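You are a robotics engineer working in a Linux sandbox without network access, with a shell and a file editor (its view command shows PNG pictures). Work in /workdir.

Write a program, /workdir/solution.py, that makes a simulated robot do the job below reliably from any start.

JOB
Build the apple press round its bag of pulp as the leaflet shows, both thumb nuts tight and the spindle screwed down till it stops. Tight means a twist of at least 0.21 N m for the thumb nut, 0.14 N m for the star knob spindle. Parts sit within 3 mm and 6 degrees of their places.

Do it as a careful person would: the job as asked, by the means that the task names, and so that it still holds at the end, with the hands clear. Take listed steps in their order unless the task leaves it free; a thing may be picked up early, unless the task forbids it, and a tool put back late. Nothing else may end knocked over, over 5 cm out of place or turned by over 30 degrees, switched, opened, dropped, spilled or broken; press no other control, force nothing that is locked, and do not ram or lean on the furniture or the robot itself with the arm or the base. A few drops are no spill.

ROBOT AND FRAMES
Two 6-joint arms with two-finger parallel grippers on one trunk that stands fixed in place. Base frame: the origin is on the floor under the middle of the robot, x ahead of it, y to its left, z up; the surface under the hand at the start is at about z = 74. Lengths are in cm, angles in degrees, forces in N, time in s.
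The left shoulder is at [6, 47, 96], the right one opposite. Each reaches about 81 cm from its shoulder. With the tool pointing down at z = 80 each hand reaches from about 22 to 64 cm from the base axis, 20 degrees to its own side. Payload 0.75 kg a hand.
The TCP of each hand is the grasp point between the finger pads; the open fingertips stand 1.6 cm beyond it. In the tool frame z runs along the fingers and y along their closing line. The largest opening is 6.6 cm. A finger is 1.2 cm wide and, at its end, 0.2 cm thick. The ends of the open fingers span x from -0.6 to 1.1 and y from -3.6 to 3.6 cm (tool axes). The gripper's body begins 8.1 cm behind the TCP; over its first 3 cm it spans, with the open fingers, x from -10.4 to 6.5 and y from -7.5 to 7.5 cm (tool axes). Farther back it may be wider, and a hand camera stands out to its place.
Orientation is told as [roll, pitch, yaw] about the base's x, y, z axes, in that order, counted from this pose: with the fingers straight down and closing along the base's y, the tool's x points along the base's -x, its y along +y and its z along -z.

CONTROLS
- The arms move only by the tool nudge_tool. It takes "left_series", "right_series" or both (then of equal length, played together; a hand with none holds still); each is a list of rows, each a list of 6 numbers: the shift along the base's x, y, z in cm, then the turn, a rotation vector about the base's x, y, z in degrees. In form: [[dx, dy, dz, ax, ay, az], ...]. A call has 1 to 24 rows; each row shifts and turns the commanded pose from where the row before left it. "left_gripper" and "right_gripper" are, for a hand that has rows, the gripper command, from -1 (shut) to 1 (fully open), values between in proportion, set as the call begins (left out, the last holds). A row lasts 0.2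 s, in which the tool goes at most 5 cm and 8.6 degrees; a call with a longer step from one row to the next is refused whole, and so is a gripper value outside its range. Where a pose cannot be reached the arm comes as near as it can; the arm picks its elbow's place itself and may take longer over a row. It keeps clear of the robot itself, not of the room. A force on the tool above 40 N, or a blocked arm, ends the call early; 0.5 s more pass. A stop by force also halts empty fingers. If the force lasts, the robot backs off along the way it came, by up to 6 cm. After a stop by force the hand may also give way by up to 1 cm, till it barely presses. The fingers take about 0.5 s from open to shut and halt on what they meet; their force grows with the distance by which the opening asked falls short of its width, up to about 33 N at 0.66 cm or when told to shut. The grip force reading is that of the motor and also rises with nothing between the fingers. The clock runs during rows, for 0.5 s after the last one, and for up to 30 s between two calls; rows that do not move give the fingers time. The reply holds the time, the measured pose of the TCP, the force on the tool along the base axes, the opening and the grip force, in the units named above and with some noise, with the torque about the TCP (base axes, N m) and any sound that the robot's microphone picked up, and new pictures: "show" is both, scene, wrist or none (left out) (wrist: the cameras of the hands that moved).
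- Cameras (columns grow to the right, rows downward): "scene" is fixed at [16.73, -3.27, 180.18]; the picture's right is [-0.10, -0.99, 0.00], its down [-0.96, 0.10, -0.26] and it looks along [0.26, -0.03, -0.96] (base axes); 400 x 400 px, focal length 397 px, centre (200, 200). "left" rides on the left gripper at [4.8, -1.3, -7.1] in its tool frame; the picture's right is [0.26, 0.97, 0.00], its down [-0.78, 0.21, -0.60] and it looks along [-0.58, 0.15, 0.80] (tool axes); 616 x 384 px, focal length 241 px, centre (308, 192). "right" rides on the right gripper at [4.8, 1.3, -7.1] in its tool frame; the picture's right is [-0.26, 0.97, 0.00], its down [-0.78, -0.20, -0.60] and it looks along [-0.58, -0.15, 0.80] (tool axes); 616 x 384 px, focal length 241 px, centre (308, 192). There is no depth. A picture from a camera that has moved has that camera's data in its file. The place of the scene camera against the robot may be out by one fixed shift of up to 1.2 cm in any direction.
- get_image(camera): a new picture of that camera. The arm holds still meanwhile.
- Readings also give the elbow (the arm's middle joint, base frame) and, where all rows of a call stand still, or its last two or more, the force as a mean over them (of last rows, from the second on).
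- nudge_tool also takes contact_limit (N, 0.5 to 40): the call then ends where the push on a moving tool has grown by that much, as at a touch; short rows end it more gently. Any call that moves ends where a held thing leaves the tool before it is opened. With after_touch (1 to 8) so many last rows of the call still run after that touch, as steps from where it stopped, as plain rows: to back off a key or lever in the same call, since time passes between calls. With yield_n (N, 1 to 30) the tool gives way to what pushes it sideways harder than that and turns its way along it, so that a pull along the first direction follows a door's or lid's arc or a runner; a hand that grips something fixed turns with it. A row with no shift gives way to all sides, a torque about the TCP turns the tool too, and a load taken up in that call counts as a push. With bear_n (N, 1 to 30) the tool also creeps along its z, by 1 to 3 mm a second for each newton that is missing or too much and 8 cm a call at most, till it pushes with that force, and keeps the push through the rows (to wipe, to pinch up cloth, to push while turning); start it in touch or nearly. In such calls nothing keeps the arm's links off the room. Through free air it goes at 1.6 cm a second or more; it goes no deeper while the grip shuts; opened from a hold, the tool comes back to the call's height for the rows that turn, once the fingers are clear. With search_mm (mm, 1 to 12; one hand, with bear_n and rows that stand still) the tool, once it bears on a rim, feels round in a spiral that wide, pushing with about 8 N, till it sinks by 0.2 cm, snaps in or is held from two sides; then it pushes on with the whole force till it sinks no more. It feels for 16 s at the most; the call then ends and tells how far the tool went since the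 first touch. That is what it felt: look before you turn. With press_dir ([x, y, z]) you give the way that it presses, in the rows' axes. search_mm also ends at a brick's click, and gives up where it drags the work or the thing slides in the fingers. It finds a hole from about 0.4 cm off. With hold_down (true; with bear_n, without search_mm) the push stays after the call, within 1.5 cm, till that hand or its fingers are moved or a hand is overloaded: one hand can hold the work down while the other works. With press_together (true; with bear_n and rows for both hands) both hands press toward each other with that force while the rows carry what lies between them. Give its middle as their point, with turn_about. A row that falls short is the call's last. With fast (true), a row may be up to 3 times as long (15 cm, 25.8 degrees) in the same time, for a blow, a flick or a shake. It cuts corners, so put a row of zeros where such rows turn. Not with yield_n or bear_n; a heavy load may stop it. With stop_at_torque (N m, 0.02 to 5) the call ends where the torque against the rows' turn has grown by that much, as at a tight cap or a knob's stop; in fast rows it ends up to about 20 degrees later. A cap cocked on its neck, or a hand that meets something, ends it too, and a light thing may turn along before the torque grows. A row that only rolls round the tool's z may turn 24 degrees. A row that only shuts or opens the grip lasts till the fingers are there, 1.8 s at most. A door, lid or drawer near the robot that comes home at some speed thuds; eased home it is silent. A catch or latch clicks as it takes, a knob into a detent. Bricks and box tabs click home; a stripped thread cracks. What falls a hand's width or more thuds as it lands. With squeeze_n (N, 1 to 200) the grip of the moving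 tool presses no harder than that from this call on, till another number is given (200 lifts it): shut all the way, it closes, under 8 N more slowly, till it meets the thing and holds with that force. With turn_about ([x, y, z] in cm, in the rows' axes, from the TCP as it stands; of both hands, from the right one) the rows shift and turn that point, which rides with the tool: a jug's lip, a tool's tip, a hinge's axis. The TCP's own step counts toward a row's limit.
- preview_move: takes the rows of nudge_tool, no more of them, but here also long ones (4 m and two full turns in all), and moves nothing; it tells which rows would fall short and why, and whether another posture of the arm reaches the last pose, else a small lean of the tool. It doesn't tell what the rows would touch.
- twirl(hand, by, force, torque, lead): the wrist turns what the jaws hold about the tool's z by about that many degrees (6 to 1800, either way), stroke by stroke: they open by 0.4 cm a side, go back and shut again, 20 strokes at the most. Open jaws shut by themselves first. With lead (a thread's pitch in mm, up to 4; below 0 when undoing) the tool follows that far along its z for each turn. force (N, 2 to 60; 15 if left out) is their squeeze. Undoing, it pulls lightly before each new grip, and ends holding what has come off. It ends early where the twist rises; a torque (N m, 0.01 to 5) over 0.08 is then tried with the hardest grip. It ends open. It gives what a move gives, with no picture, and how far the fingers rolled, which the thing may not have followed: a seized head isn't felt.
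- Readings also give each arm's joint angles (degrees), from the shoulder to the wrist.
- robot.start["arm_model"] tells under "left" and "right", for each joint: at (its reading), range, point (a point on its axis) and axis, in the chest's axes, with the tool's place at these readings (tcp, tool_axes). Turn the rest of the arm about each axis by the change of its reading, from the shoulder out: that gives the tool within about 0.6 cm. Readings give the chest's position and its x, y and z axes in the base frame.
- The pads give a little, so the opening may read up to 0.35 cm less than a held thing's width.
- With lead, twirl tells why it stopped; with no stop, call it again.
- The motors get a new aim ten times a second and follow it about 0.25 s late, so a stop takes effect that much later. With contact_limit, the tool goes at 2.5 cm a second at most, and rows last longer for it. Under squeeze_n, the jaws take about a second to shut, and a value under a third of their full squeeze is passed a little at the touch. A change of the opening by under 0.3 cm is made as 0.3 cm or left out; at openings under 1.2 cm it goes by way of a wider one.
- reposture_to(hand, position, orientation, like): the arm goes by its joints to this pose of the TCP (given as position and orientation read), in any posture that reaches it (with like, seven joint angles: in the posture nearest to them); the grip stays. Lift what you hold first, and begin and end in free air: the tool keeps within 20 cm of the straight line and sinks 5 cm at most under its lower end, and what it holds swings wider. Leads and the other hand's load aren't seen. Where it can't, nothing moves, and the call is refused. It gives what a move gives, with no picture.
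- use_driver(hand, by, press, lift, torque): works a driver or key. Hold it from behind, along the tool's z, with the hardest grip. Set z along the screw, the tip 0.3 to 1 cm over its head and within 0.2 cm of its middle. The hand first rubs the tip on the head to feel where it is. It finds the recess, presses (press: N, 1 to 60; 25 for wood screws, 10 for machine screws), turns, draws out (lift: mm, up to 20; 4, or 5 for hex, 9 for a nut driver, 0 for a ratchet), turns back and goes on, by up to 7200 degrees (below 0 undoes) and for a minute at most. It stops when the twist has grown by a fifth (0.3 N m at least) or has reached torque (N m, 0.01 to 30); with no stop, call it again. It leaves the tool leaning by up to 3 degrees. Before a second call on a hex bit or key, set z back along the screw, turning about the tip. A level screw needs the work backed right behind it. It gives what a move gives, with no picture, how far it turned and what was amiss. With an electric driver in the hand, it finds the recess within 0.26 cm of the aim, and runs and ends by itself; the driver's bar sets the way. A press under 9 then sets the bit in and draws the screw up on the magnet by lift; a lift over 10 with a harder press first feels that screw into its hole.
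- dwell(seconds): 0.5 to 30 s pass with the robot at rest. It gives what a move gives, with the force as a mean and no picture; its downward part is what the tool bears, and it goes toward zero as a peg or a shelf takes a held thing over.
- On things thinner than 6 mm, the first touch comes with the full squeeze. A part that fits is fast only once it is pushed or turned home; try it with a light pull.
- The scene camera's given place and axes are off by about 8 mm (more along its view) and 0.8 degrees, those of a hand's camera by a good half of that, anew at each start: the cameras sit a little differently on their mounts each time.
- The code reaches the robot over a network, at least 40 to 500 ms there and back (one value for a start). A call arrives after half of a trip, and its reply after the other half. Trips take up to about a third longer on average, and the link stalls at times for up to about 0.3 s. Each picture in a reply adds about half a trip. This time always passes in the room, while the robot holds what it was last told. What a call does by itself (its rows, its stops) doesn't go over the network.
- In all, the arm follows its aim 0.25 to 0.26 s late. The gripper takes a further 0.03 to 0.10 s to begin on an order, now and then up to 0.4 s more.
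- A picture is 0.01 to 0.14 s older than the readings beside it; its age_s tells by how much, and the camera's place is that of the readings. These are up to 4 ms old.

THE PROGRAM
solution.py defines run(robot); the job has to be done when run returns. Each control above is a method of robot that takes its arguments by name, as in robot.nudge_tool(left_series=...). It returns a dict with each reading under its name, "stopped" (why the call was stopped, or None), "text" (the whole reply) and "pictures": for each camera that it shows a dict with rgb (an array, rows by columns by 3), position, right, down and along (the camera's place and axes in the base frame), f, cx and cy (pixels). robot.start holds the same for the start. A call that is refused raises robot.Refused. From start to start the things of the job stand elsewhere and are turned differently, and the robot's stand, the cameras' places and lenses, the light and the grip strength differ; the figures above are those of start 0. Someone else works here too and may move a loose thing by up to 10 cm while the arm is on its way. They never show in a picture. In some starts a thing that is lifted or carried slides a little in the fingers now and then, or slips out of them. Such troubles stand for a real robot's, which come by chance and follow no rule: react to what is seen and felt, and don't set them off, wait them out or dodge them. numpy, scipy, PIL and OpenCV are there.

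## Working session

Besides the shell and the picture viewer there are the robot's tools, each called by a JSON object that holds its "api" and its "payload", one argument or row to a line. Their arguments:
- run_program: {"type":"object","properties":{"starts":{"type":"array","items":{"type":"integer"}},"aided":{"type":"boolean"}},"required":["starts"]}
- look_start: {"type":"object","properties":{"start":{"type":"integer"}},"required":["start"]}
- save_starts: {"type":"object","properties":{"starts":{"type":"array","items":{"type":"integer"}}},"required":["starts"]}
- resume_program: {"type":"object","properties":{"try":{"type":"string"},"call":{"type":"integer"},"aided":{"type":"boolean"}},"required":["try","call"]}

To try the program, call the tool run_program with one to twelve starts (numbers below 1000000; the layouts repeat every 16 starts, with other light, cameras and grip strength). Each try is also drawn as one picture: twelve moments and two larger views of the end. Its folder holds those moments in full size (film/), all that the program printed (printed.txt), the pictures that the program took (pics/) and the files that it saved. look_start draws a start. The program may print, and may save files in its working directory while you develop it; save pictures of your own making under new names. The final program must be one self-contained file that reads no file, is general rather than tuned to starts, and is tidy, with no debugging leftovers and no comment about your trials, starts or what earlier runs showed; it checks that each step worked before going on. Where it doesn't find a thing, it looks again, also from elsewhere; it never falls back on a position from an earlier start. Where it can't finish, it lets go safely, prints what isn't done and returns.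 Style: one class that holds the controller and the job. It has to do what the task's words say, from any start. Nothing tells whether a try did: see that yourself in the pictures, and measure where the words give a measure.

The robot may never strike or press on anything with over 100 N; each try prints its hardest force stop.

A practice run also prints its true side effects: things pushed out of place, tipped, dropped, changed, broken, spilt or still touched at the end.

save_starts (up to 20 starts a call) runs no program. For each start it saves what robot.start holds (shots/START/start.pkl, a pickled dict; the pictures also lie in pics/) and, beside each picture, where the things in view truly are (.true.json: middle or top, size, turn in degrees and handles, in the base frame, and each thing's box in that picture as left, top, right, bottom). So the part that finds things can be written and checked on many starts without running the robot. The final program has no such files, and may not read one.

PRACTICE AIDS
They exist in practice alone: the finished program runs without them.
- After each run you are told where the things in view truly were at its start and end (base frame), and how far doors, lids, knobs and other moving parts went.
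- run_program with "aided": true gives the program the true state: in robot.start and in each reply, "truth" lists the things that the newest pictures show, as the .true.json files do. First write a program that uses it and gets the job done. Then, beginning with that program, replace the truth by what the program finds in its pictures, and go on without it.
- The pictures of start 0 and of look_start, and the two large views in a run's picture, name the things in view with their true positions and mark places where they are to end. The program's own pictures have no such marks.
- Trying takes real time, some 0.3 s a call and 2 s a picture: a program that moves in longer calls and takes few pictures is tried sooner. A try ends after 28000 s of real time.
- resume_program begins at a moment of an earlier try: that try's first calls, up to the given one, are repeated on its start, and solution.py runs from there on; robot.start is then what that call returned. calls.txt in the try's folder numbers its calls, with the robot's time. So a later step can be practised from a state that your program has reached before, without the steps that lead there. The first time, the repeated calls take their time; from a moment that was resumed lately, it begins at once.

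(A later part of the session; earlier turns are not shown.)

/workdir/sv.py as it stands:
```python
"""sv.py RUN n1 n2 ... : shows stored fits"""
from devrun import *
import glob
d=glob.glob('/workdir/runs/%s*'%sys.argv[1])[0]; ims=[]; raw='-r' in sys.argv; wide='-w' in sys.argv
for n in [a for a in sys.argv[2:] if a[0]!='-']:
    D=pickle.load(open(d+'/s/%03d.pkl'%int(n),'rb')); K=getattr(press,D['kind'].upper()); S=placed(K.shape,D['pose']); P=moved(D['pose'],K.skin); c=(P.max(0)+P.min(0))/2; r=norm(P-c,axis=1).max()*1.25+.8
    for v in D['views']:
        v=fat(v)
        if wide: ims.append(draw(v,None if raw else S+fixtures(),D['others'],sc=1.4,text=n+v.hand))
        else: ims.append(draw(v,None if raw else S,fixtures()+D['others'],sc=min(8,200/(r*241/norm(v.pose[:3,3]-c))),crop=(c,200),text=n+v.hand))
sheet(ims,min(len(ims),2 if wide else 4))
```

{"api": "run_program", "payload": {
  "starts": [0,1,2,4,6,9,10,11]
}}

```text
start 0: the program ran to its end; ended at 84 s after 49 calls; force stops 0; side effects: none; picture: runs/035_start0/film.png
truly, at the start (base frame, cm): stave middle [56.5, 26.0, 79.1], turned -90.0 degrees; stave middle [56.5, 20.2, 79.1], turned -90.0 degrees; stave middle [56.5, 14.4, 79.1], turned -90.0 degrees; stave middle [56.5, 8.6, 79.1], turned -90.0 degrees; stave middle [48.0, 26.0, 79.1], turned -90.0 degrees; stave middle [48.0, 20.2, 79.1], turned -90.0 degrees; stave middle [48.0, 14.4, 79.1], turned -90.0 degrees; stave middle [48.0, 8.6, 79.1], turned -90.0 degrees; stave middle [39.5, 26.0, 79.1], turned -90.0 degrees; stave middle [39.5, 20.2, 79.1], turned -90.0 degrees; steel hoop middle [32.5, -29.8, 75.8], turned 12.0 degrees; apple pulp bag middle [41.0, -44.1, 78.9], turned -95.0 degrees; pressing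 plate middle [50.5, -27.0, 76.8], turned -90.0 degrees; cross beam middle [58.5, -34.0, 76.9], turned -90.0 degrees; black sleeve middle [31.5, 12.4, 76.7], turned 36.0 degrees; black sleeve middle [27.7, -2.3, 74.8], turned -91.0 degrees
truly, at the end (base frame, cm): stave middle [56.5, 26.0, 79.1], turned -90.0 degrees; stave middle [56.5, 20.2, 79.1], turned -90.0 degrees; stave middle [56.5, 14.4, 79.1], turned -90.0 degrees; stave middle [56.5, 8.6, 79.1], turned -90.0 degrees; stave middle [48.0, 26.0, 79.1], turned -90.0 degrees; stave middle [48.0, 20.2, 79.1], turned -90.0 degrees; stave middle [48.0, 14.4, 79.1], turned -90.0 degrees; stave middle [48.0, 8.6, 79.1], turned -90.0 degrees; stave middle [39.5, 26.0, 79.1], turned -90.0 degrees; stave middle [39.5, 20.2, 79.1], turned -90.0 degrees; steel hoop middle [32.5, -29.8, 75.8], turned 12.0 degrees; apple pulp bag middle [41.0, -44.1, 78.9], turned -95.0 degrees; pressing plate middle [50.5, -27.0, 76.8], turned -90.0 degrees; cross beam middle [58.5, -34.0, 76.9], turned -90.0 degrees; black sleeve middle [31.5, 12.4, 76.7], turned 36.0 degrees; black sleeve middle [27.7, -2.3, 74.8], turned -91.0 degrees

start 1: the program ran to its end; ended at 2249 s after 1398 calls; force stops 0; side effects: none; picture: runs/035_start1/film.png
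truly, at the start (base frame, cm): stave middle [56.5, 36.0, 79.1], turned -90.0 degrees; stave middle [56.5, 30.2, 79.1], turned -90.0 degrees; stave middle [56.5, 24.4, 79.1], turned -90.0 degrees; stave middle [56.5, 18.6, 79.1], turned -90.0 degrees; stave middle [48.0, 36.0, 79.1], turned -90.0 degrees; stave middle [48.0, 30.2, 79.1], turned -90.0 degrees; stave middle [48.0, 24.4, 79.1], turned -90.0 degrees; stave middle [48.0, 18.6, 79.1], turned -90.0 degrees; stave middle [39.5, 36.0, 79.1], turned -90.0 degrees; stave middle [39.5, 30.2, 79.1], turned -90.0 degrees; steel hoop middle [38.5, -19.5, 75.8], turned -90.0 degrees; apple pulp bag middle [36.6, -33.9, 78.9], turned -48.0 degrees; pressing plate middle [50.5, -17.0, 76.8], turned -90.0 degrees; cross beam middle [58.5, -24.0, 76.9], turned -90.0 degrees; black sleeve middle [34.3, 20.4, 76.7], turned -57.0 degrees; black sleeve middle [52.4, 18.6, 76.7], turned 25.0 degrees
truly, at the end (base frame, cm): stave middle [53.0, 0.4, 81.7], turned -108.0 degrees; stave middle [51.1, -2.3, 81.7], turned -145.0 degrees; stave middle [44.9, -2.2, 81.7], turned -36.0 degrees; stave middle [42.9, 0.4, 81.7], turned -71.0 degrees; steel hoop middle [48.0, 2.1, 85.5], turned -166.0 degrees; pressing plate middle [47.9, 2.0, 85.2], turned -103.0 degrees; cross beam middle [48.0, 2.0, 90.1], turned -90.0 degrees; black sleeve middle [47.9, 11.9, 87.5], turned -56.0 degrees; thumb nut middle [48.0, 11.8, 91.7], turned 146.0 degrees; thumb nut middle [48.0, -7.8, 91.7], turned 61.0 degrees; star knob spindle middle [48.0, 2.0, 92.5], turned -170.0 degrees; press base middle [46.6, 2.0, 83.7], turned -90.0 degrees; press parts board middle [46.0, 2.0, 75.9], turned -90.0 degrees; press leaflet middle [78.5, 5.1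, 87.3], turned -93.0 degrees
the stave doesn't go in; trying again
the stave doesn't go in; trying again
the stave doesn't go in; trying again
the stave has slid in the fingers; trying again
the stave doesn't go in; trying again
there is no place left to look from; trying again
there is no place left to look from; trying again
there is no place left to look from; trying again
there is no place left to look from; trying again
there is no place left to look from; trying again
there is no place left to look from; trying again
there is no place left to look from; trying again
there is no place left to look from; trying again
there is no place left to look from; trying again
there is no place left to look from; trying again
there is no place left to look from; trying again

start 2: the program ran to its end; ended at 2684 s after 1389 calls; force stops 0; side effects: none; picture: runs/035_start2/film.png
truly, at the start (base frame, cm): stave middle [61.5, 26.0, 79.1], turned -90.0 degrees; stave middle [61.5, 20.2, 79.1], turned -90.0 degrees; stave middle [61.5, 14.4, 79.1], turned -90.0 degrees; stave middle [61.5, 8.6, 79.1], turned -90.0 degrees; stave middle [53.0, 26.0, 79.1], turned -90.0 degrees; stave middle [53.0, 20.2, 79.1], turned -90.0 degrees; stave middle [53.0, 14.4, 79.1], turned -90.0 degrees; stave middle [53.0, 8.6, 79.1], turned -90.0 degrees; stave middle [44.5, 26.0, 79.1], turned -90.0 degrees; stave middle [44.5, 20.2, 79.1], turned -90.0 degrees; steel hoop middle [43.5, -29.5, 75.8], turned -90.0 degrees; apple pulp bag middle [43.5, -41.8, 78.9], turned -90.0 degrees; pressing plate middle [55.5, -27.0, 76.8], turned -90.0 degrees; cross beam middle [63.5, -34.0, 76.9], turned -90.0 degrees; black sleeve middle [66.5, 24.0, 76.7], turned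 -162.0 degrees; black sleeve middle [48.7, 11.6, 76.7], turned -64.0 degrees
truly, at the end (base frame, cm): stave middle [57.9, -9.7, 81.7], turned -108.0 degrees; stave middle [56.0, -12.3, 81.7], turned -144.0 degrees; stave middle [52.9, -13.4, 81.7], turned -179.0 degrees; stave middle [53.0, -2.8, 81.7], turned -1.0 degrees; stave middle [49.8, -12.4, 81.7], turned -36.0 degrees; stave middle [47.9, -9.7, 81.7], turned -73.0 degrees; steel hoop middle [52.9, -8.1, 85.5], turned -119.0 degrees; apple pulp bag middle [52.7, -8.0, 81.5], turned -141.0 degrees; pressing plate middle [52.9, -8.1, 85.2], turned -120.0 degrees; cross beam middle [52.9, -8.0, 90.1], turned -90.0 degrees; black sleeve middle [53.1, 1.8, 87.5], turned -164.0 degrees; black sleeve middle [52.9, -17.8, 87.5], turned -95.0 degrees; thumb nut middle [53.0, 1.7, 91.7], turned 170.0 degrees; thumb nut middle [52.9, -17.9, 91.7], turned -85.0 degrees; star knob spindle middle [52.9, -8.0, 92.5], turned 149.0 degrees; press base middle [51.6, -8.1, 83.7], turned -90.0 degrees
the stave isn't where it was; trying again
the right arm stopped short: stopped in row 19 (right hand): the held thing left the tool; the commanded pose is now the measured one; trying again
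the spindle isn't on its thread; trying again
there is no place left to look from; trying again
there is no place left to look from; trying again
there is no place left to look from; trying again
there is no place left to look from; trying again
there is no place left to look from; trying again
there is no place left to look from; trying again
there is no place left to look from; trying again
there is no place left to look from; trying again
there is no place left to look from; trying again
there is no place left to look from; trying again

start 4: the program ran to its end; ended at 2307 s after 1346 calls; force stops 0; side effects: none; picture: runs/035_start4/film.png
truly, at the start (base frame, cm): stave middle [61.5, 31.0, 79.1], turned -90.0 degrees; stave middle [61.5, 25.2, 79.1], turned -90.0 degrees; stave middle [61.5, 19.4, 79.1], turned -90.0 degrees; stave middle [61.5, 13.6, 79.1], turned -90.0 degrees; stave middle [53.0, 31.0, 79.1], turned -90.0 degrees; stave middle [53.0, 25.2, 79.1], turned -90.0 degrees; stave middle [53.0, 19.4, 79.1], turned -90.0 degrees; stave middle [53.0, 13.6, 79.1], turned -90.0 degrees; stave middle [44.5, 31.0, 79.1], turned -90.0 degrees; stave middle [44.5, 25.2, 79.1], turned -90.0 degrees; steel hoop middle [38.7, -25.7, 75.8], turned -170.0 degrees; apple pulp bag middle [41.8, -39.4, 78.9], turned 6.0 degrees; pressing plate middle [55.5, -22.0, 76.8], turned -90.0 degrees; cross beam middle [63.5, -29.0, 76.9], turned -90.0 degrees; black sleeve middle [32.7, 4.8, 74.8], turned 89.0 degrees; black sleeve middle [36.3, 32.9, 76.7], turned -111.0 degrees
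truly, at the end (base frame, cm): stave middle [58.0, -1.4, 81.7], turned -72.0 degrees; stave middle [56.1, 1.3, 81.7], turned -37.0 degrees; stave middle [53.0, 2.3, 81.7], turned -1.0 degrees; stave middle [49.8, -7.3, 81.7], turned -38.0 degrees; stave middle [49.9, 1.3, 81.7], turned -144.0 degrees; stave middle [47.9, -4.6, 81.7], turned -71.0 degrees; stave middle [47.9, -1.3, 81.7], turned -108.0 degrees; steel hoop middle [52.8, -3.0, 85.5], turned -74.0 degrees; apple pulp bag middle [52.8, -3.2, 81.5], turned -63.0 degrees; pressing plate middle [52.8, -3.0, 85.2], turned -141.0 degrees; cross beam middle [53.0, -3.1, 90.1], turned -90.0 degrees; black sleeve middle [52.9, -12.9, 87.5], turned -9.0 degrees; black sleeve middle [53.0, 6.8, 87.5], turned -41.0 degrees; thumb nut middle [53.0, 6.8, 91.7], turned -23.0 degrees; thumb nut middle [53.0, -12.8, 91.7], turned 93.0 degrees; star knob spindle middle [53.0, -3.1, 92.5], turned 160.0 degrees
the nut isn't where it was; trying again
there is no place left to look from; trying again
neither hand can take the spindle to its place; trying again
neither hand can take the spindle to its place; trying again
neither hand can take the spindle to its place; trying again
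neither hand can take the spindle to its place; trying again
neither hand can take the spindle to its place; trying again
neither hand can take the spindle to its place; trying again
neither hand can take the spindle to its place; trying again
neither hand can take the spindle to its place; trying again
neither hand can take the spindle to its place; trying again
neither hand can take the spindle to its place; trying again

start 6: the program ran to its end; ended at 1059 s after 525 calls; force stops 0; side effects: none; picture: runs/035_start6/film.png
truly, at the start (base frame, cm): stave middle [56.5, 36.0, 79.1], turned -90.0 degrees; stave middle [56.5, 30.2, 79.1], turned -90.0 degrees; stave middle [56.5, 24.4, 79.1], turned -90.0 degrees; stave middle [56.5, 18.6, 79.1], turned -90.0 degrees; stave middle [48.0, 36.0, 79.1], turned -90.0 degrees; stave middle [48.0, 30.2, 79.1], turned -90.0 degrees; stave middle [48.0, 24.4, 79.1], turned -90.0 degrees; stave middle [48.0, 18.6, 79.1], turned -90.0 degrees; stave middle [39.5, 36.0, 79.1], turned -90.0 degrees; stave middle [39.5, 30.2, 79.1], turned -90.0 degrees; steel hoop middle [38.5, -19.5, 75.8], turned -90.0 degrees; apple pulp bag middle [40.9, -36.0, 78.9], turned 94.0 degrees; pressing plate middle [50.5, -17.0, 76.8], turned -90.0 degrees; cross beam middle [58.5, -24.0, 76.9], turned -90.0 degrees; black sleeve middle [31.6, 43.5, 74.8], turned 180.0 degrees; black sleeve middle [40.6, 24.6, 76.7], turned -165.0 degrees
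truly, at the end (base frame, cm): stave middle [53.0, 0.4, 81.7], turned -107.0 degrees; stave middle [53.0, 3.7, 81.7], turned 108.0 degrees; stave middle [51.1, -2.2, 81.7], turned -145.0 degrees; stave middle [51.1, 6.3, 81.7], turned -36.0 degrees; stave middle [48.0, -3.3, 81.7], turned -2.0 degrees; stave middle [48.0, 7.3, 81.8], turned 0.0 degrees; stave middle [44.9, -2.2, 81.7], turned -36.0 degrees; stave middle [44.9, 6.3, 81.7], turned 36.0 degrees; stave middle [42.9, 0.4, 81.7], turned -72.0 degrees; stave middle [43.0, 3.7, 81.7], turned -109.0 degrees; steel hoop middle [47.9, 1.9, 85.5], turned -169.0 degrees; apple pulp bag middle [41.3, -35.8, 78.9], turned 96.0 degrees; pressing plate middle [50.5, -17.0, 76.8], turned -90.0 degrees; cross beam middle [58.5, -24.0, 76.9], turned -90.0 degrees; black sleeve middle [31.6, 43.5, 74.8], turned 180.0 degrees; black sleeve middle [40.6, 24.6, 76.7], turned -165.0 degrees
the right arm stopped short: stopped in row 8 (right hand): the held thing left the tool; the commanded pose is now the measured one; trying again
there is no place left to look from; trying again
there is no place left to look from; trying again
there is no place left to look from; trying again
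there is no place left to look from; trying again
there is no place left to look from; trying again
there is no place left to look from; trying again
there is no place left to look from; trying again
there is no place left to look from; trying again
there is no place left to look from; trying again
there is no place left to look from; trying again
there is no place left to look from; trying again

start 9: the program ran to its end; ended at 816 s after 461 calls; force stops 0; side effects: press stave5 is still touched; picture: runs/035_start9/film.png
truly, at the start (base frame, cm): stave middle [51.5, 21.0, 79.1], turned -90.0 degrees; stave middle [51.5, 15.2, 79.1], turned -90.0 degrees; stave middle [51.5, 9.4, 79.1], turned -90.0 degrees; stave middle [51.5, 3.6, 79.1], turned -90.0 degrees; stave middle [43.0, 21.0, 79.1], turned -90.0 degrees; stave middle [43.0, 15.2, 79.1], turned -90.0 degrees; stave middle [43.0, 9.4, 79.1], turned -90.0 degrees; stave middle [43.0, 3.6, 79.1], turned -90.0 degrees; stave middle [34.5, 21.0, 79.1], turned -90.0 degrees; stave middle [34.5, 15.2, 79.1], turned -90.0 degrees; steel hoop middle [33.5, -34.5, 75.8], turned -90.0 degrees; apple pulp bag middle [33.5, -46.8, 78.9], turned -90.0 degrees; pressing plate middle [45.5, -32.0, 76.8], turned -90.0 degrees; cross beam middle [53.5, -39.0, 76.9], turned -90.0 degrees; black sleeve middle [47.6, 2.9, 76.7], turned -159.0 degrees; black sleeve middle [56.7, 23.4, 76.7], turned -98.0 degrees
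truly, at the end (base frame, cm): stave middle [48.0, -14.7, 81.7], turned -108.0 degrees; stave middle [48.1, -11.4, 81.7], turned -73.0 degrees; stave middle [46.1, -17.3, 81.7], turned -144.0 degrees; stave middle [46.1, -8.7, 81.7], turned -36.0 degrees; stave middle [43.0, -18.3, 81.7], turned -179.0 degrees; stave middle [43.4, 14.9, 82.4], turned -90.0 degrees; stave middle [43.0, 9.4, 79.1], turned -90.0 degrees; stave middle [43.0, 3.6, 79.1], turned -90.0 degrees; stave middle [34.5, 21.0, 79.1], turned -90.0 degrees; stave middle [34.5, 15.2, 79.1], turned -90.0 degrees; steel hoop middle [33.5, -34.5, 75.8], turned -90.0 degrees; apple pulp bag middle [33.5, -46.8, 78.9], turned -90.0 degrees; pressing plate middle [45.5, -32.0, 76.8], turned -90.0 degrees; cross beam middle [53.5, -39.0, 76.9], turned -90.0 degrees; black sleeve middle [47.6, 2.9, 76.7], turned -159.0 degrees; black sleeve middle [56.7, 23.4, 76.7], turned -98.0 degrees
there is no free way for the left arm; trying again
there is no free way for the left arm; trying again
there is no free way for the left arm; trying again
there is no free way for the left arm; trying again
there is no free way for the left arm; trying again
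there is no free way for the left arm; trying again
there is no free way for the left arm; trying again
there is no free way for the left arm; trying again
there is no free way for the left arm; trying again
there is no free way for the left arm; trying again
there is no free way for the left arm; trying again
there is no free way for the left arm; trying again

start 10: the program ran to its end; ended at 3208 s after 1541 calls; force stops 0; side effects: none; picture: runs/035_start10/film.png
truly, at the start (base frame, cm): stave middle [61.5, 31.0, 79.1], turned -90.0 degrees; stave middle [61.5, 25.2, 79.1], turned -90.0 degrees; stave middle [61.5, 19.4, 79.1], turned -90.0 degrees; stave middle [61.5, 13.6, 79.1], turned -90.0 degrees; stave middle [53.0, 31.0, 79.1], turned -90.0 degrees; stave middle [53.0, 25.2, 79.1], turned -90.0 degrees; stave middle [53.0, 19.4, 79.1], turned -90.0 degrees; stave middle [53.0, 13.6, 79.1], turned -90.0 degrees; stave middle [44.5, 31.0, 79.1], turned -90.0 degrees; stave middle [44.5, 25.2, 79.1], turned -90.0 degrees; steel hoop middle [43.5, -24.5, 75.8], turned -90.0 degrees; apple pulp bag middle [44.6, -44.0, 78.6], turned 151.0 degrees; pressing plate middle [55.5, -22.0, 76.8], turned -90.0 degrees; cross beam middle [63.5, -29.0, 76.9], turned -90.0 degrees; black sleeve middle [37.6, 16.4, 76.7], turned 89.0 degrees; black sleeve middle [32.9, 12.1, 74.8], turned -86.0 degrees
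truly, at the end (base frame, cm): stave middle [58.0, -4.6, 81.7], turned -107.0 degrees; stave middle [58.0, -1.3, 81.7], turned -71.0 degrees; stave middle [56.1, -7.2, 81.7], turned -145.0 degrees; stave middle [56.1, 1.3, 81.7], turned -38.0 degrees; stave middle [53.0, -8.3, 81.7], turned -180.0 degrees; stave middle [49.9, -7.3, 81.7], turned -36.0 degrees; stave middle [47.9, -4.6, 81.7], turned -71.0 degrees; stave middle [47.9, -1.3, 81.7], turned 72.0 degrees; steel hoop middle [53.0, -3.1, 85.5], turned 180.0 degrees; apple pulp bag middle [53.1, -3.1, 81.5], turned -100.0 degrees; pressing plate middle [53.0, -3.1, 85.2], turned -137.0 degrees; cross beam middle [53.0, -2.9, 90.1], turned -90.0 degrees; black sleeve middle [53.0, 6.8, 87.5], turned 19.0 degrees; black sleeve middle [52.9, -12.7, 87.5], turned -40.0 degrees; thumb nut middle [53.0, 6.8, 91.7], turned 125.0 degrees; thumb nut middle [53.0, -12.8, 91.7], turned 90.0 degrees
the beam doesn't go in; trying again
there is no place left to look from; trying again
there is no place left to look from; trying again
there is no place left to look from; trying again
there is no place left to look from; trying again
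there is no place left to look from; trying again
there is no place left to look from; trying again
there is no place left to look from; trying again

start 11: the program ran to its end; ended at 881 s after 701 calls; force stops 0; side effects: none; picture: runs/035_start11/film.png
truly, at the start (base frame, cm): stave middle [61.5, 31.0, 79.1], turned -90.0 degrees; stave middle [61.5, 25.2, 79.1], turned -90.0 degrees; stave middle [61.5, 19.4, 79.1], turned -90.0 degrees; stave middle [61.5, 13.6, 79.1], turned -90.0 degrees; stave middle [53.0, 31.0, 79.1], turned -90.0 degrees; stave middle [53.0, 25.2, 79.1], turned -90.0 degrees; stave middle [53.0, 19.4, 79.1], turned -90.0 degrees; stave middle [53.0, 13.6, 79.1], turned -90.0 degrees; stave middle [44.5, 31.0, 79.1], turned -90.0 degrees; stave middle [44.5, 25.2, 79.1], turned -90.0 degrees; steel hoop middle [43.5, -24.5, 75.8], turned -90.0 degrees; apple pulp bag middle [39.5, -40.8, 78.9], turned -81.0 degrees; pressing plate middle [55.5, -22.0, 76.8], turned -90.0 degrees; cross beam middle [63.5, -29.0, 76.9], turned -90.0 degrees; black sleeve middle [47.9, 18.5, 76.7], turned 150.0 degrees; thumb nut middle [38.0, 24.3, 75.7], turned 117.0 degrees
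truly, at the end (base frame, cm): stave middle [58.0, -4.6, 81.7], turned -109.0 degrees; stave middle [58.0, -1.3, 81.7], turned -71.0 degrees; stave middle [48.0, -4.6, 81.7], turned -72.0 degrees; stave middle [61.5, 13.6, 79.1], turned -90.0 degrees; stave middle [53.0, 31.0, 79.1], turned -90.0 degrees; stave middle [53.0, 25.2, 79.1], turned -90.0 degrees; stave middle [53.0, 19.4, 79.1], turned -90.0 degrees; stave middle [53.0, 13.6, 79.1], turned -90.0 degrees; stave middle [44.5, 31.0, 79.1], turned -90.0 degrees; stave middle [44.5, 25.2, 79.1], turned -90.0 degrees; steel hoop middle [43.5, -24.5, 75.8], turned -90.0 degrees; apple pulp bag middle [39.5, -40.8, 78.9], turned -81.0 degrees; pressing plate middle [55.5, -22.0, 76.8], turned -90.0 degrees; cross beam middle [63.5, -29.0, 76.9], turned -90.0 degrees; black sleeve middle [64.1, 26.6, 76.7], turned -179.0 degrees; thumb nut middle [38.0, 24.3, 75.7], turned 117.0 degrees
the stave has slid in the fingers; trying again
```

```bash
cd /workdir; tail -12 runs/035_start0/log.txt | cut -c1-200; echo; for k in 1 2 4 6 9 10 11; do echo == $k; grep -E "END|Error" runs/035_start$k/log.txt | cut -c1-200; done; grep -n -A60 "STEP 16" runs/035_start1/log.txt | grep -v "  fix\|\[s" | cut -c1-200 | head -50
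```

```text
Traceback (most recent call last):
  File "/workdir/devrun.py", line 44, in run
    try: f(robot)
         ~^^^^^^^
  File "solution.py", line 20, in run
    b.wake(); b.find_press(); b.take_stock(b.survey()); checkpoint(b,'stock')
                                           ~~~~~~~~^^
  File "/workdir/press.py", line 1064, in survey
    raise RuntimeError(f"the {hand} camera doesn't make out the press")
RuntimeError: the left camera doesn't make out the press

END calls 49 wall 73 cpu 19

== 1
    raise LookupError(f"the {part.kind.name} won't go into its place")
LookupError: the spindle won't go into its place
END calls 1398 wall 1459 cpu 122
== 2
    raise LookupError(f"the {part.kind.name} won't go into its place")
LookupError: the spindle won't go into its place
END calls 1389 wall 1591 cpu 103
== 4
    raise LookupError(f"the {part.kind.name} won't go into its place")
LookupError: the spindle won't go into its place
END calls 1346 wall 1593 cpu 233
== 6
    raise LookupError(f"the {part.kind.name} won't go into its place")
LookupError: the bag won't go into its place
END calls 525 wall 712 cpu 91
== 9
    raise LookupError(f"the {part.kind.name} won't go into its place")
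LookupError: the stave won't go into its place
END calls 461 wall 605 cpu 118
== 10
    raise LookupError(f"the {part.kind.name} is nowhere to be seen")
LookupError: the spindle is nowhere to be seen
END calls 1541 wall 2049 cpu 449
== 11
    raise LookupError(f"the {part.kind.name} won't go into its place")
LookupError: the stave won't go into its place
END calls 701 wall 681 cpu 90
596:STEP 16 nut 1024
597-MOVE nut left w2.90 h2.13 t12 cost 1.4 drop 0.00 [-15.   31.9   0.8]->[ 0.   9.8 17.6]
599-part [ 0.05  0.03  0.01 -0.08 -0.43  0.01] 0.69 68
601-at [-0.08  0.01 -0.06] [-0.08  0.01 -0.06] shut 2.89 2.9 [0.03 0.07 0.01]
602-lift [-0.33  0.16 -0.26] 2.89 [ 0.1 -0.3 -4.5]
603-watch namespace(cost=np.float64(3.355540753490241), index=np.int64(173)) (array([26.25, 12.3 , -7.71]), np.float64(-0.017051641914310214))
606-grip [-0.02  0.1  -0.03 -0.07  0.01 -0.01] 0.75 143
608-enter [0. 0. 0.] [ 0.06  0.04 -0.  ] [ 1.6 -0.8  1. ]
611-grip [ 0.02 -0.02  0.03  0.14 -1.59 -0.07] 0.79 141
613-seat [-0.03 -0.03 -0.  ] [ 0.5 -1.6  2.7]
616-part [-0.01 -0.02  0.02  0.44  0.55  0.06] 0.72 160
618-ARC left 126 11 18.00000000035271
620-part [-0.01 -0.   -0.01 -0.17  0.02  0.  ] 0.71 72
622-Z 0 [-0.02  9.78 17.64]
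623-stroke [-0.09 -0.01 -0.06] w 2.93 2.93 turned 126 tw -0.08 0.11 [-4.9  1.3 -2.2] [-0.02  0.02 -0.01] None
624-stroke [-0.06 -0.05 -0.2 ] w 2.89 2.89 turned 126 tw -0.05 0.12 [-3.8  1.6 -3.2] [ 0.02 -0.12 -0.08] None
625-stroke [0.09 0.02 0.05] w 2.81 2.70 turned 126 tw -0.00 0.12 [-3.5  0.9  0. ] [ 0.03 -0.16  0.16] None
627-part [ 0.04  0.04  0.01 -0.23  0.06  0.  ] 0.73 72
629-Z 3 [ 0.02  9.82 17.52]
630-stroke [ 0.06  0.02 -0.18] w 2.81 2.74 turned 126 tw -0.06 0.10 [-6.4  3.9 -0.2] [-0.07  0.1   0.12] None
631-stroke [-0.02  0.01 -0.07] w 2.85 2.85 turned 126 tw 0.02 0.09 [-6.5  2.4 -0.7] [-0.04  0.02  0.01] None
632-stroke [-0.04 -0.   -0.19] w 2.93 2.93 turned 126 tw -0.09 0.09 [-6.4  3.8  2.6] [-0.01 -0.01  0.21] None
634-part [ 0.    0.01 -0.   -0.04 -0.15  0.  ] 0.73 72
636-Z 6 [ 0.02  9.83 17.39]
637-stroke [ 0.05  0.01 -0.15] w 2.89 2.89 turned 126 tw -0.07 0.13 [-5.2  3.7 -0.5] [ 0.01 -0.    0.23] None
638-stroke [-0.03  0.04 -0.05] w 2.81 2.74 turned 125 tw -0.06 0.13 [-3.8  0.9 -2.4] [ 0.02 -0.07 -0.01] None
639-stroke [-0.02  0.05 -0.17] w 2.81 2.77 turned 126 tw 0.01 0.13 [-6.2  4.5  0.6] [-0.07  0.1   0.1 ] None
641-part [ 0.01  0.01  0.02 -0.05 -0.09  0.  ] 0.69 72
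643-Z 9 [ 0.03  9.83 17.28]
644-stroke [ 0.02  0.04 -0.1 ] w 2.89 2.89 turned 126 tw 0.08 0.11 [-4.6  2.9 -2.5] [-0.01  0.03  0.01] None
645-stroke [ 0.03 -0.01  0.18] w 2.93 2.93 turned 126 tw 0.04 0.12 [-2.3  1.2 -3.1] [-0.02 -0.04 -0.21] None
646-stroke [ 0.04 -0.    0.05] w 2.85 2.74 turned 126 tw -0.10 0.13 [-4.3  2.2 -0.8] [-0.09  0.14 -0.27] None
648-part [-0.   -0.   -0.01  0.05 -0.04 -0.  ] 0.72 72
650-Z 12 [ 0.03  9.83 17.14]
651-stroke [0.05 0.08 0.05] w 2.81 2.74 turned 126 tw 0.13 0.08 [-5.6  2.8 -1.3] [-0.07  0.11 -0.08] None
652-stroke [-0.05  0.06 -0.1 ] w 2.85 2.85 turned 126 tw -0.01 0.07 [-4.2  2.1  0.9] [-0.05  0.04 -0.15] None
653-stroke [ 0.11  0.03 -0.04] w 2.93 2.93 turned 125 tw -0.03 0.14 [-5.2  3.1 -2.3] [-0.08  0.06 -0.01] None
655-part [ 0.    0.01  0.   -0.02 -0.2   0.  ] 0.64 72
```

```bash
cd /workdir && cat > lf <<'E'
#!/bin/bash
# lf RUN START FROMPATTERN [lines] [width]
d=$(ls -d /workdir/runs/$1*_start$2); awk "/$3/{f=1} f" $d/log.txt | grep -v "^  fix\|^  \[s" | cut -c1-${5:-170} | head -n ${4:-60}
E
chmod +x lf; ./lf 035 1 "^Z 15" 14; echo ....; ./lf 035 1 "STEP 18" 80 150
```

```text
Z 15 [ 0.03  9.84 17.01]
stroke [ 0.01 -0.04 -0.02] w 2.89 2.89 turned 126 tw -0.09 0.10 [-5.7  3.  -2. ] [-0.02 -0.02  0.01] None
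stroke [ 0.09 -0.01  0.02] w 2.74 2.74 turned 126 tw -0.10 0.09 [-4.1  1.7 -1.1] [-0.03 -0.03 -0.07] None
  ! 1160 nudge_tool stopped in row 10 (left hand): the torque grew by the amount asked; the commanded pose is now the measured one {'stopped in row 10 (left hand)': 'the 
stroke [ 0.07 -0.01 -0.13] w 2.81 2.81 turned 54 tw -0.07 -0.08 [-2.4  3.8 -2.5] [-0.15  0.01  0.17] stopped in row 10 (left hand): the torque grew by the amount asked; t
part [-0.02 -0.02 -0.06 -0.2  -0.31 -0.  ] 0.71 72
Z 18 [ 0.02  9.82 16.85]
  ! 1167 nudge_tool stopped in row 3 (left hand): the torque grew by the amount asked; the commanded pose is now the measured one {'stopped in row 3 (left hand)': 'the to
stroke [ 0.03  0.07 -0.13] w 2.74 2.74 turned 5 tw -0.06 -0.43 [-5.3  7.4 -0.8] [-0.04  0.06  0.25] stopped in row 3 (left hand): the torque grew by the amount asked; the
part [-0.03 -0.    0.07  0.14 -0.52 -0.  ] 0.7 72
Z 19 [-0.02  9.82 16.92]
CHECKPOINT step16 1172 cpu 113 clock 1837.7
STEP 17 nut 1216
MOVE nut left w2.90 h2.10 t42 cost 3.6 drop 0.00 [-17.7  23.2   0.8]->[ 0.  -9.8 17.6]
....
STEP 18 spindle 1420
MOVE spindle right w4.90 h7.47 t48 cost 2.5 drop 0.00 [  7.2 -34.9   3. ]->[ 0.   0.  16.2]
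part [-0.37  0.24  0.01 -0.21  0.27  0.96] 0.54 107
at [-0.04  0.03 -0.03] [-0.04  0.03 -0.03] shut 4.26 4.9 [ 0.09 -0.02 -0.01]
lift [-0.05  0.01  0.  ] 4.26 [ 5.9 -0.1 -6.2]
watch namespace(cost=np.float64(2.409345182084096), index=np.int64(111)) (array([ -0.7 , -14.86, -14.82]), np.float64(-0.11762115402969496))
grip [-0.03  0.03 -0.1  -0.09  0.3   0.11] 0.59 178
CHECKPOINT sp_above 1377 cpu 117 clock 2224.2
grip [ 0.01  0.02 -0.04 -0.11  0.4   0.13] 0.58 171
SPZ 16.4 [-0.04 -0.1  -0.25] [ 0.02 -0.02 16.65] [ 0. -0.  1.] [ 0.5 -0.1  6. ]
grip [-0.01  0.    0.   -0.04  0.66  0.03] 0.58 170
SPZ 16.0 [ 0.01 -0.1  -0.63] [-0.01 -0.02 16.6 ] [0.   0.01 1.  ] [-1.3 -1.5  6.2]
part [ 0.23  0.95  0.06  0.48 -0.94  0.  ] 0.29 179
TROUBLE there is no place left to look from
TROUBLE there is no place left to look from
TROUBLE there is no place left to look from
TROUBLE there is no place left to look from
TROUBLE there is no place left to look from
TROUBLE there is no place left to look from
TROUBLE there is no place left to look from
TROUBLE there is no place left to look from
TROUBLE there is no place left to look from
TROUBLE there is no place left to look from
TROUBLE there is no place left to look from
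Traceback (most recent call last):
  File "/workdir/devrun.py", line 44, in run
    try: f(robot)
         ~^^^^^^^
  File "solution.py", line 23, in run
    b.install(part,target)
    ~~~~~~~~~^^^^^^^^^^^^^
  File "/workdir/press.py", line 1560, in install
    raise LookupError(f"the {part.kind.name} won't go into its place")
LookupError: the spindle won't go into its place

END calls 1398 wall 1459 cpu 122
```

```bash
cd /workdir && for k in 2 4 10; do echo == $k; ./lf 035 $k "STEP 18" 42 150 | grep -v "no place left\|neither"; done
```

```text
== 2
STEP 18 spindle 1531
MOVE spindle right w4.90 h7.47 t48 cost 3.3 drop 0.00 [ -3.1 -44.5   2.2]->[ 0.   0.  16.2]
part [-0.26  0.15  0.    0.09  0.43  0.13] 0.6 108
at [-0.16 -0.1  -0.16] [-0.04 -0.04 -0.07] shut 4.82 4.9 [-0.08 -0.07 -0.02]
lift [ 0.04  0.08 -0.11] 4.82 [ 3.1 -0.2 -6.6]
watch namespace(cost=np.float64(2.401532680086129), index=np.int64(161)) (array([  2.95, -16.97, -12.01]), np.float64(-0.22374406949951373))
grip [ 0.02  0.06  0.04  0.23  0.35 -0.27] 0.6 197
CHECKPOINT sp_above 1345 cpu 97 clock 2617.3
grip [-0.    0.02  0.03 -0.06  0.23  0.07] 0.61 190
SPZ 16.4 [-0.1   0.01 -0.33] [-0.03  0.01 16.66] [-0.  0.  1.] [-0.5 -0.4  4.1]
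grip [-0.    0.02  0.02 -0.    0.27 -0.  ] 0.59 178
SPZ 16.0 [ 0.07  0.07 -0.02] [-0.15 -0.12 15.95] [0.   0.01 1.  ] [1.1 0.6 1.1]
grip [-0.02  0.    0.03  0.07 -0.09 -0.08] 0.6 174
SPZ 15.6 [ 0.04  0.11 -0.13] [-0.14 -0.08 15.69] [-0.  0.  1.] [1.1 0.9 3. ]
grip [ 0.03 -0.01 -0.02 -0.04  0.11  0.06] 0.6 168
SPZ 15.2 [ 0.04  0.08 -0.09] [-0.13 -0.13 15.23] [0.   0.01 1.  ] [0.9 0.5 1.7]
grip [ 0.01  0.03  0.01 -0.13  0.18  0.13] 0.54 159
SPZ 14.799999999999999 [ 0.05  0.01 -0.03] [-0.18 -0.02 14.8 ] [0. 0. 1.] [ 0.4 -1.   4.7]
part [ 0.06 -0.03  0.   -0.25 -0.78 -0.  ] 0.54 164
ARC right 126 11 48.00000000010319
part [-0.02  0.01  0.02  0.22  0.05  0.  ] 0.43 86
Z 0 [ 0.06 -0.03 14.8 ]
TROUBLE the spindle isn't on its thread
Traceback (most recent call last):
  File "/workdir/devrun.py", line 44, in run
    try: f(robot)
         ~^^^^^^^
  File "solution.py", line 23, in run
    b.install(part,target)
    ~~~~~~~~~^^^^^^^^^^^^^
  File "/workdir/press.py", line 1560, in install
    raise LookupError(f"the {part.kind.name} won't go into its place")
== 4
STEP 18 spindle 1369
MOVE spindle right w4.90 h7.47 t48 cost 2.3 drop 0.00 [  8.4 -39.9   2.4]->[ 0.   0.  16.2]
part [-0.29 -0.08 -0.   -0.63  0.55 -0.55] 0.61 107
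at [ 0.06 -0.08 -0.07] [-0.09 -0.01 -0.04] shut 4.88 4.9 [0.08 0.02 0.03]
lift [ 0.08 -0.04  0.13] 4.88 [ 5.5 -1.  -5.3]
watch namespace(cost=np.float64(2.3486074158332144), index=np.int64(161)) (array([  3.89, -16.78, -12.01]), np.float64(-0.1919116790947713))
grip [ 0.09  0.01  0.04  0.29  0.21 -0.31] 0.52 200
CHECKPOINT sp_above 1257 cpu 109 clock 2032.7
grip [-0.08  0.11  0.16  0.    0.55  0.01] 0.58 193
SPZ 16.4 [-0.12  0.05 -0.47] [-0.03  0.02 16.78] [0.   0.01 1.  ] [2.  0.9 5.9]
part [-0.37  0.94 -0.01 -0.46 -0.38 -0.  ] 0.37 200
identify spindle True False w 0.79 s 0.45 c 0.72 66 1 [-22.88  -9.26   2.28] [0.55 0.84 0.  ]
identify spindle False False w 0.70 s 0.53 c 0.09 70 2 [ 10.8  -38.91   2.41] [-0.86  0.43  0.28]
identify spindle False False w 0.66 s 0.45 c 0.32 167 2 [-22.54  -4.56   1.5 ] [-0.09 -0.96  0.28]
identify spindle False False w 0.70 s 0.49 c 0.25 156 2 [  0.49 -35.77   2.33] [0.11 0.95 0.3 ]
identify spindle False False w 0.62 s 0.46 c 0.21 246 4 [-7.14 -1.84  2.61] [-0.25  0.95  0.2 ]
identify spindle False False w 0.62 s 0.44 c 0.24 351 5 [-8.15  2.42  3.11] [ 0.2  -0.98 -0.04]
identify spindle False False w 0.57 s 0.43 c 0.21 170 5 [-6.13 -2.19  2.85] [-0.22  0.98 -0.  ]
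identify spindle False False w 0.58 s 0.41 c 0.19 524 5 [-3.63 37.51  2.25] [0.01 1.   0.  ]
identify spindle True True w 0.86 s 0.69 c 0.09 51 3 [ 5.29 -2.24  2.88] [ 0.29  0.96 -0.05]
Traceback (most recent call last):
  File "/workdir/devrun.py", line 44, in run
    try: f(robot)
         ~^^^^^^^
  File "solution.py", line 23, in run
    b.install(part,target)
    ~~~~~~~~~^^^^^^^^^^^^^
  File "/workdir/press.py", line 1560, in install
    raise LookupError(f"the {part.kind.name} won't go into its place")
LookupError: the spindle won't go into its place

== 10
STEP 18 spindle 1404
MOVE spindle right w4.90 h7.52 t42 cost 2.2 drop 0.00 [  5.9 -33.1   3.2]->[ 0.   0.  16.2]
part [-0.36 -0.02 -0.   -0.49  0.13  0.01] 0.6 105
at [ 0.01  0.09 -0.05] [ 0.01  0.09 -0.05] shut 4.88 4.9 [ 0.18 -0.05  0.01]
lift [0.07 0.02 0.28] 4.88 [ 6.  -1.3 -5.9]
watch namespace(cost=np.float64(2.472128222961281), index=np.int64(121)) (array([ -0.63, -19.04,  -8.84]), np.float64(-0.1160502403204468))
grip [ 0.08  0.19 -0.06 -0.16  0.72  0.12] 0.57 202
CHECKPOINT sp_above 1265 cpu 104 clock 2281.7
grip [ 0.   -0.02  0.01 -0.23 -0.51  0.22] 0.62 191
SPZ 16.4 [ 0.    0.02 -0.43] [ 0.11  0.09 16.79] [-0.   -0.01  1.  ] [0.7 0.7 5.1]
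part [ 0.14  0.05 -0.02 -0.33 -0.29  0.  ] 0.3 194
identify spindle False False w 0.75 s 0.53 c 0.23 20 1 [-15.6   14.5    3.11] [ 0.47 -0.88  0.  ]
identify spindle False False w 0.59 s 0.38 c 0.35 295 4 [-0.18  2.22 18.36] [-0.25 -0.93  0.27]
identify spindle False False w 0.76 s 0.54 c 0.25 126 2 [  3.38 -32.53   3.  ] [-0.97 -0.23  0.05]
identify spindle False False w 0.76 s 0.54 c 0.25 126 2 [  3.38 -32.53   3.  ] [-0.97 -0.23  0.05]
identify spindle False False w 0.73 s 0.52 c 0.21 71 1 [  3.11 -34.75   2.58] [-0.81  0.55  0.2 ]
identify spindle False False w 0.59 s 0.39 c 0.33 294 4 [-0.16  2.22 18.32] [-0.25 -0.93  0.28]
identify spindle False False w 0.72 s 0.50 c 0.26 126 2 [  3.27 -32.29   3.01] [-0.97 -0.23  0.04]
identify spindle False False w 0.72 s 0.50 c 0.26 126 2 [  3.27 -32.29   3.01] [-0.97 -0.23  0.04]
identify spindle True False w 0.81 s 0.60 c 0.17 20 1 [-15.61  14.05   3.08] [ 0.54 -0.84  0.  ]
identify spindle False False w 0.67 s 0.48 c 0.18 96 1 [ -0.86 -35.27   2.37] [0.3  0.91 0.29]
identify spindle False False w 0.64 s 0.32 c 0.78 63 1 [-18.95  27.42   1.52] [-0.19  0.93  0.3 ]
identify spindle False False w 0.50 s 0.33 c 0.27 306 5 [-7.42  1.96  3.07] [-0.5  -0.87 -0.02]
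identify spindle True False w 0.80 s 0.57 c 0.26 52 1 [ 2.62 12.83  2.39] [-0.92  0.27  0.27]
identify spindle True False w 0.81 s 0.61 c 0.12 75 1 [10.42 -0.26  3.06] [-0.22  0.98 -0.  ]
identify spindle False False w 0.65 s 0.51 c 0.16 107 4 [3.86 2.75 2.99] [0.98 0.19 0.02]
identify spindle False False w 0.70 s 0.58 c 0.06 107 5 [3.77 0.94 3.18] [ 0.96  0.26 -0.04]
identify spindle False False w 0.60 s 0.40 c 0.29 161 2 [-11.61  30.42   3.18] [ 0.98 -0.18  0.03]
identify spindle False False w 0.51 s 0.38 c 0.18 163 5 [-4.13  0.48  2.44] [-0.95  0.22  0.23]
identify spindle True False w 1.01 s 0.65 c 0.63 36 1 [-21.48  15.82   3.24] [0.89 0.46 0.  ]
identify spindle False False w 0.69 s 0.56 c 0.12 101 1 [ 5.85 13.84  3.08] [-0.1 -1.  -0. ]
identify spindle False False w 0.58 s 0.41 c 0.22 45 1 [ 2.89 11.89  2.36] [-0.94  0.16  0.29]
identify spindle True False w 0.96 s 0.73 c 0.26 82 1 [6.13 6.75 2.91] [ 0.19 -0.98 -0.06]
identify spindle True False w 0.86 s 0.63 c 0.16 42 1 [10.7   7.69  2.38] [-0.78 -0.57  0.26]
identify spindle True False w 1.11 s 0.77 c 0.41 18 1 [-0.03 21.09  3.02] [1.   0.08 0.  ]
```

```bash
cd /workdir && for k in 1 2 4 10; do grep "\[s" runs/035_start$k/log.txt | tail -1;  awk '/SPZ/{f=1} f' runs/035_start$k/log.txt | grep -A1 "^part" | head -2; done
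```

```text
  [s134 call 1387]
part [ 0.23  0.95  0.06  0.48 -0.94  0.  ] 0.29 179
  [s134 call 1387]
  [s143 call 1376]
part [ 0.06 -0.03  0.   -0.25 -0.78 -0.  ] 0.54 164
  [s142 call 1364]
  [s138 call 1336]
part [-0.37  0.94 -0.01 -0.46 -0.38 -0.  ] 0.37 200
  [s129 call 1264]
  [s158 call 1541]
part [ 0.14  0.05 -0.02 -0.33 -0.29  0.  ] 0.3 194
  [s127 call 1272]
```

```bash
cd /workdir && python sv.py 035_start2 141 142 143 && cp v/m.png v/m1.png; ls runs/035_start0/pics | head -20; ./lf 035 11 "STEP 3" 60 150
```

```text
000_left.json
000_left.png
000_right.json
000_right.png
000_scene.json
000_scene.png
011_scene.json
011_scene.png
016_left.json
016_left.png
020_left.json
020_left.png
023_left.json
023_left.png
027_left.json
027_left.png
030_left.json
030_left.png
034_left.json
034_left.png
```

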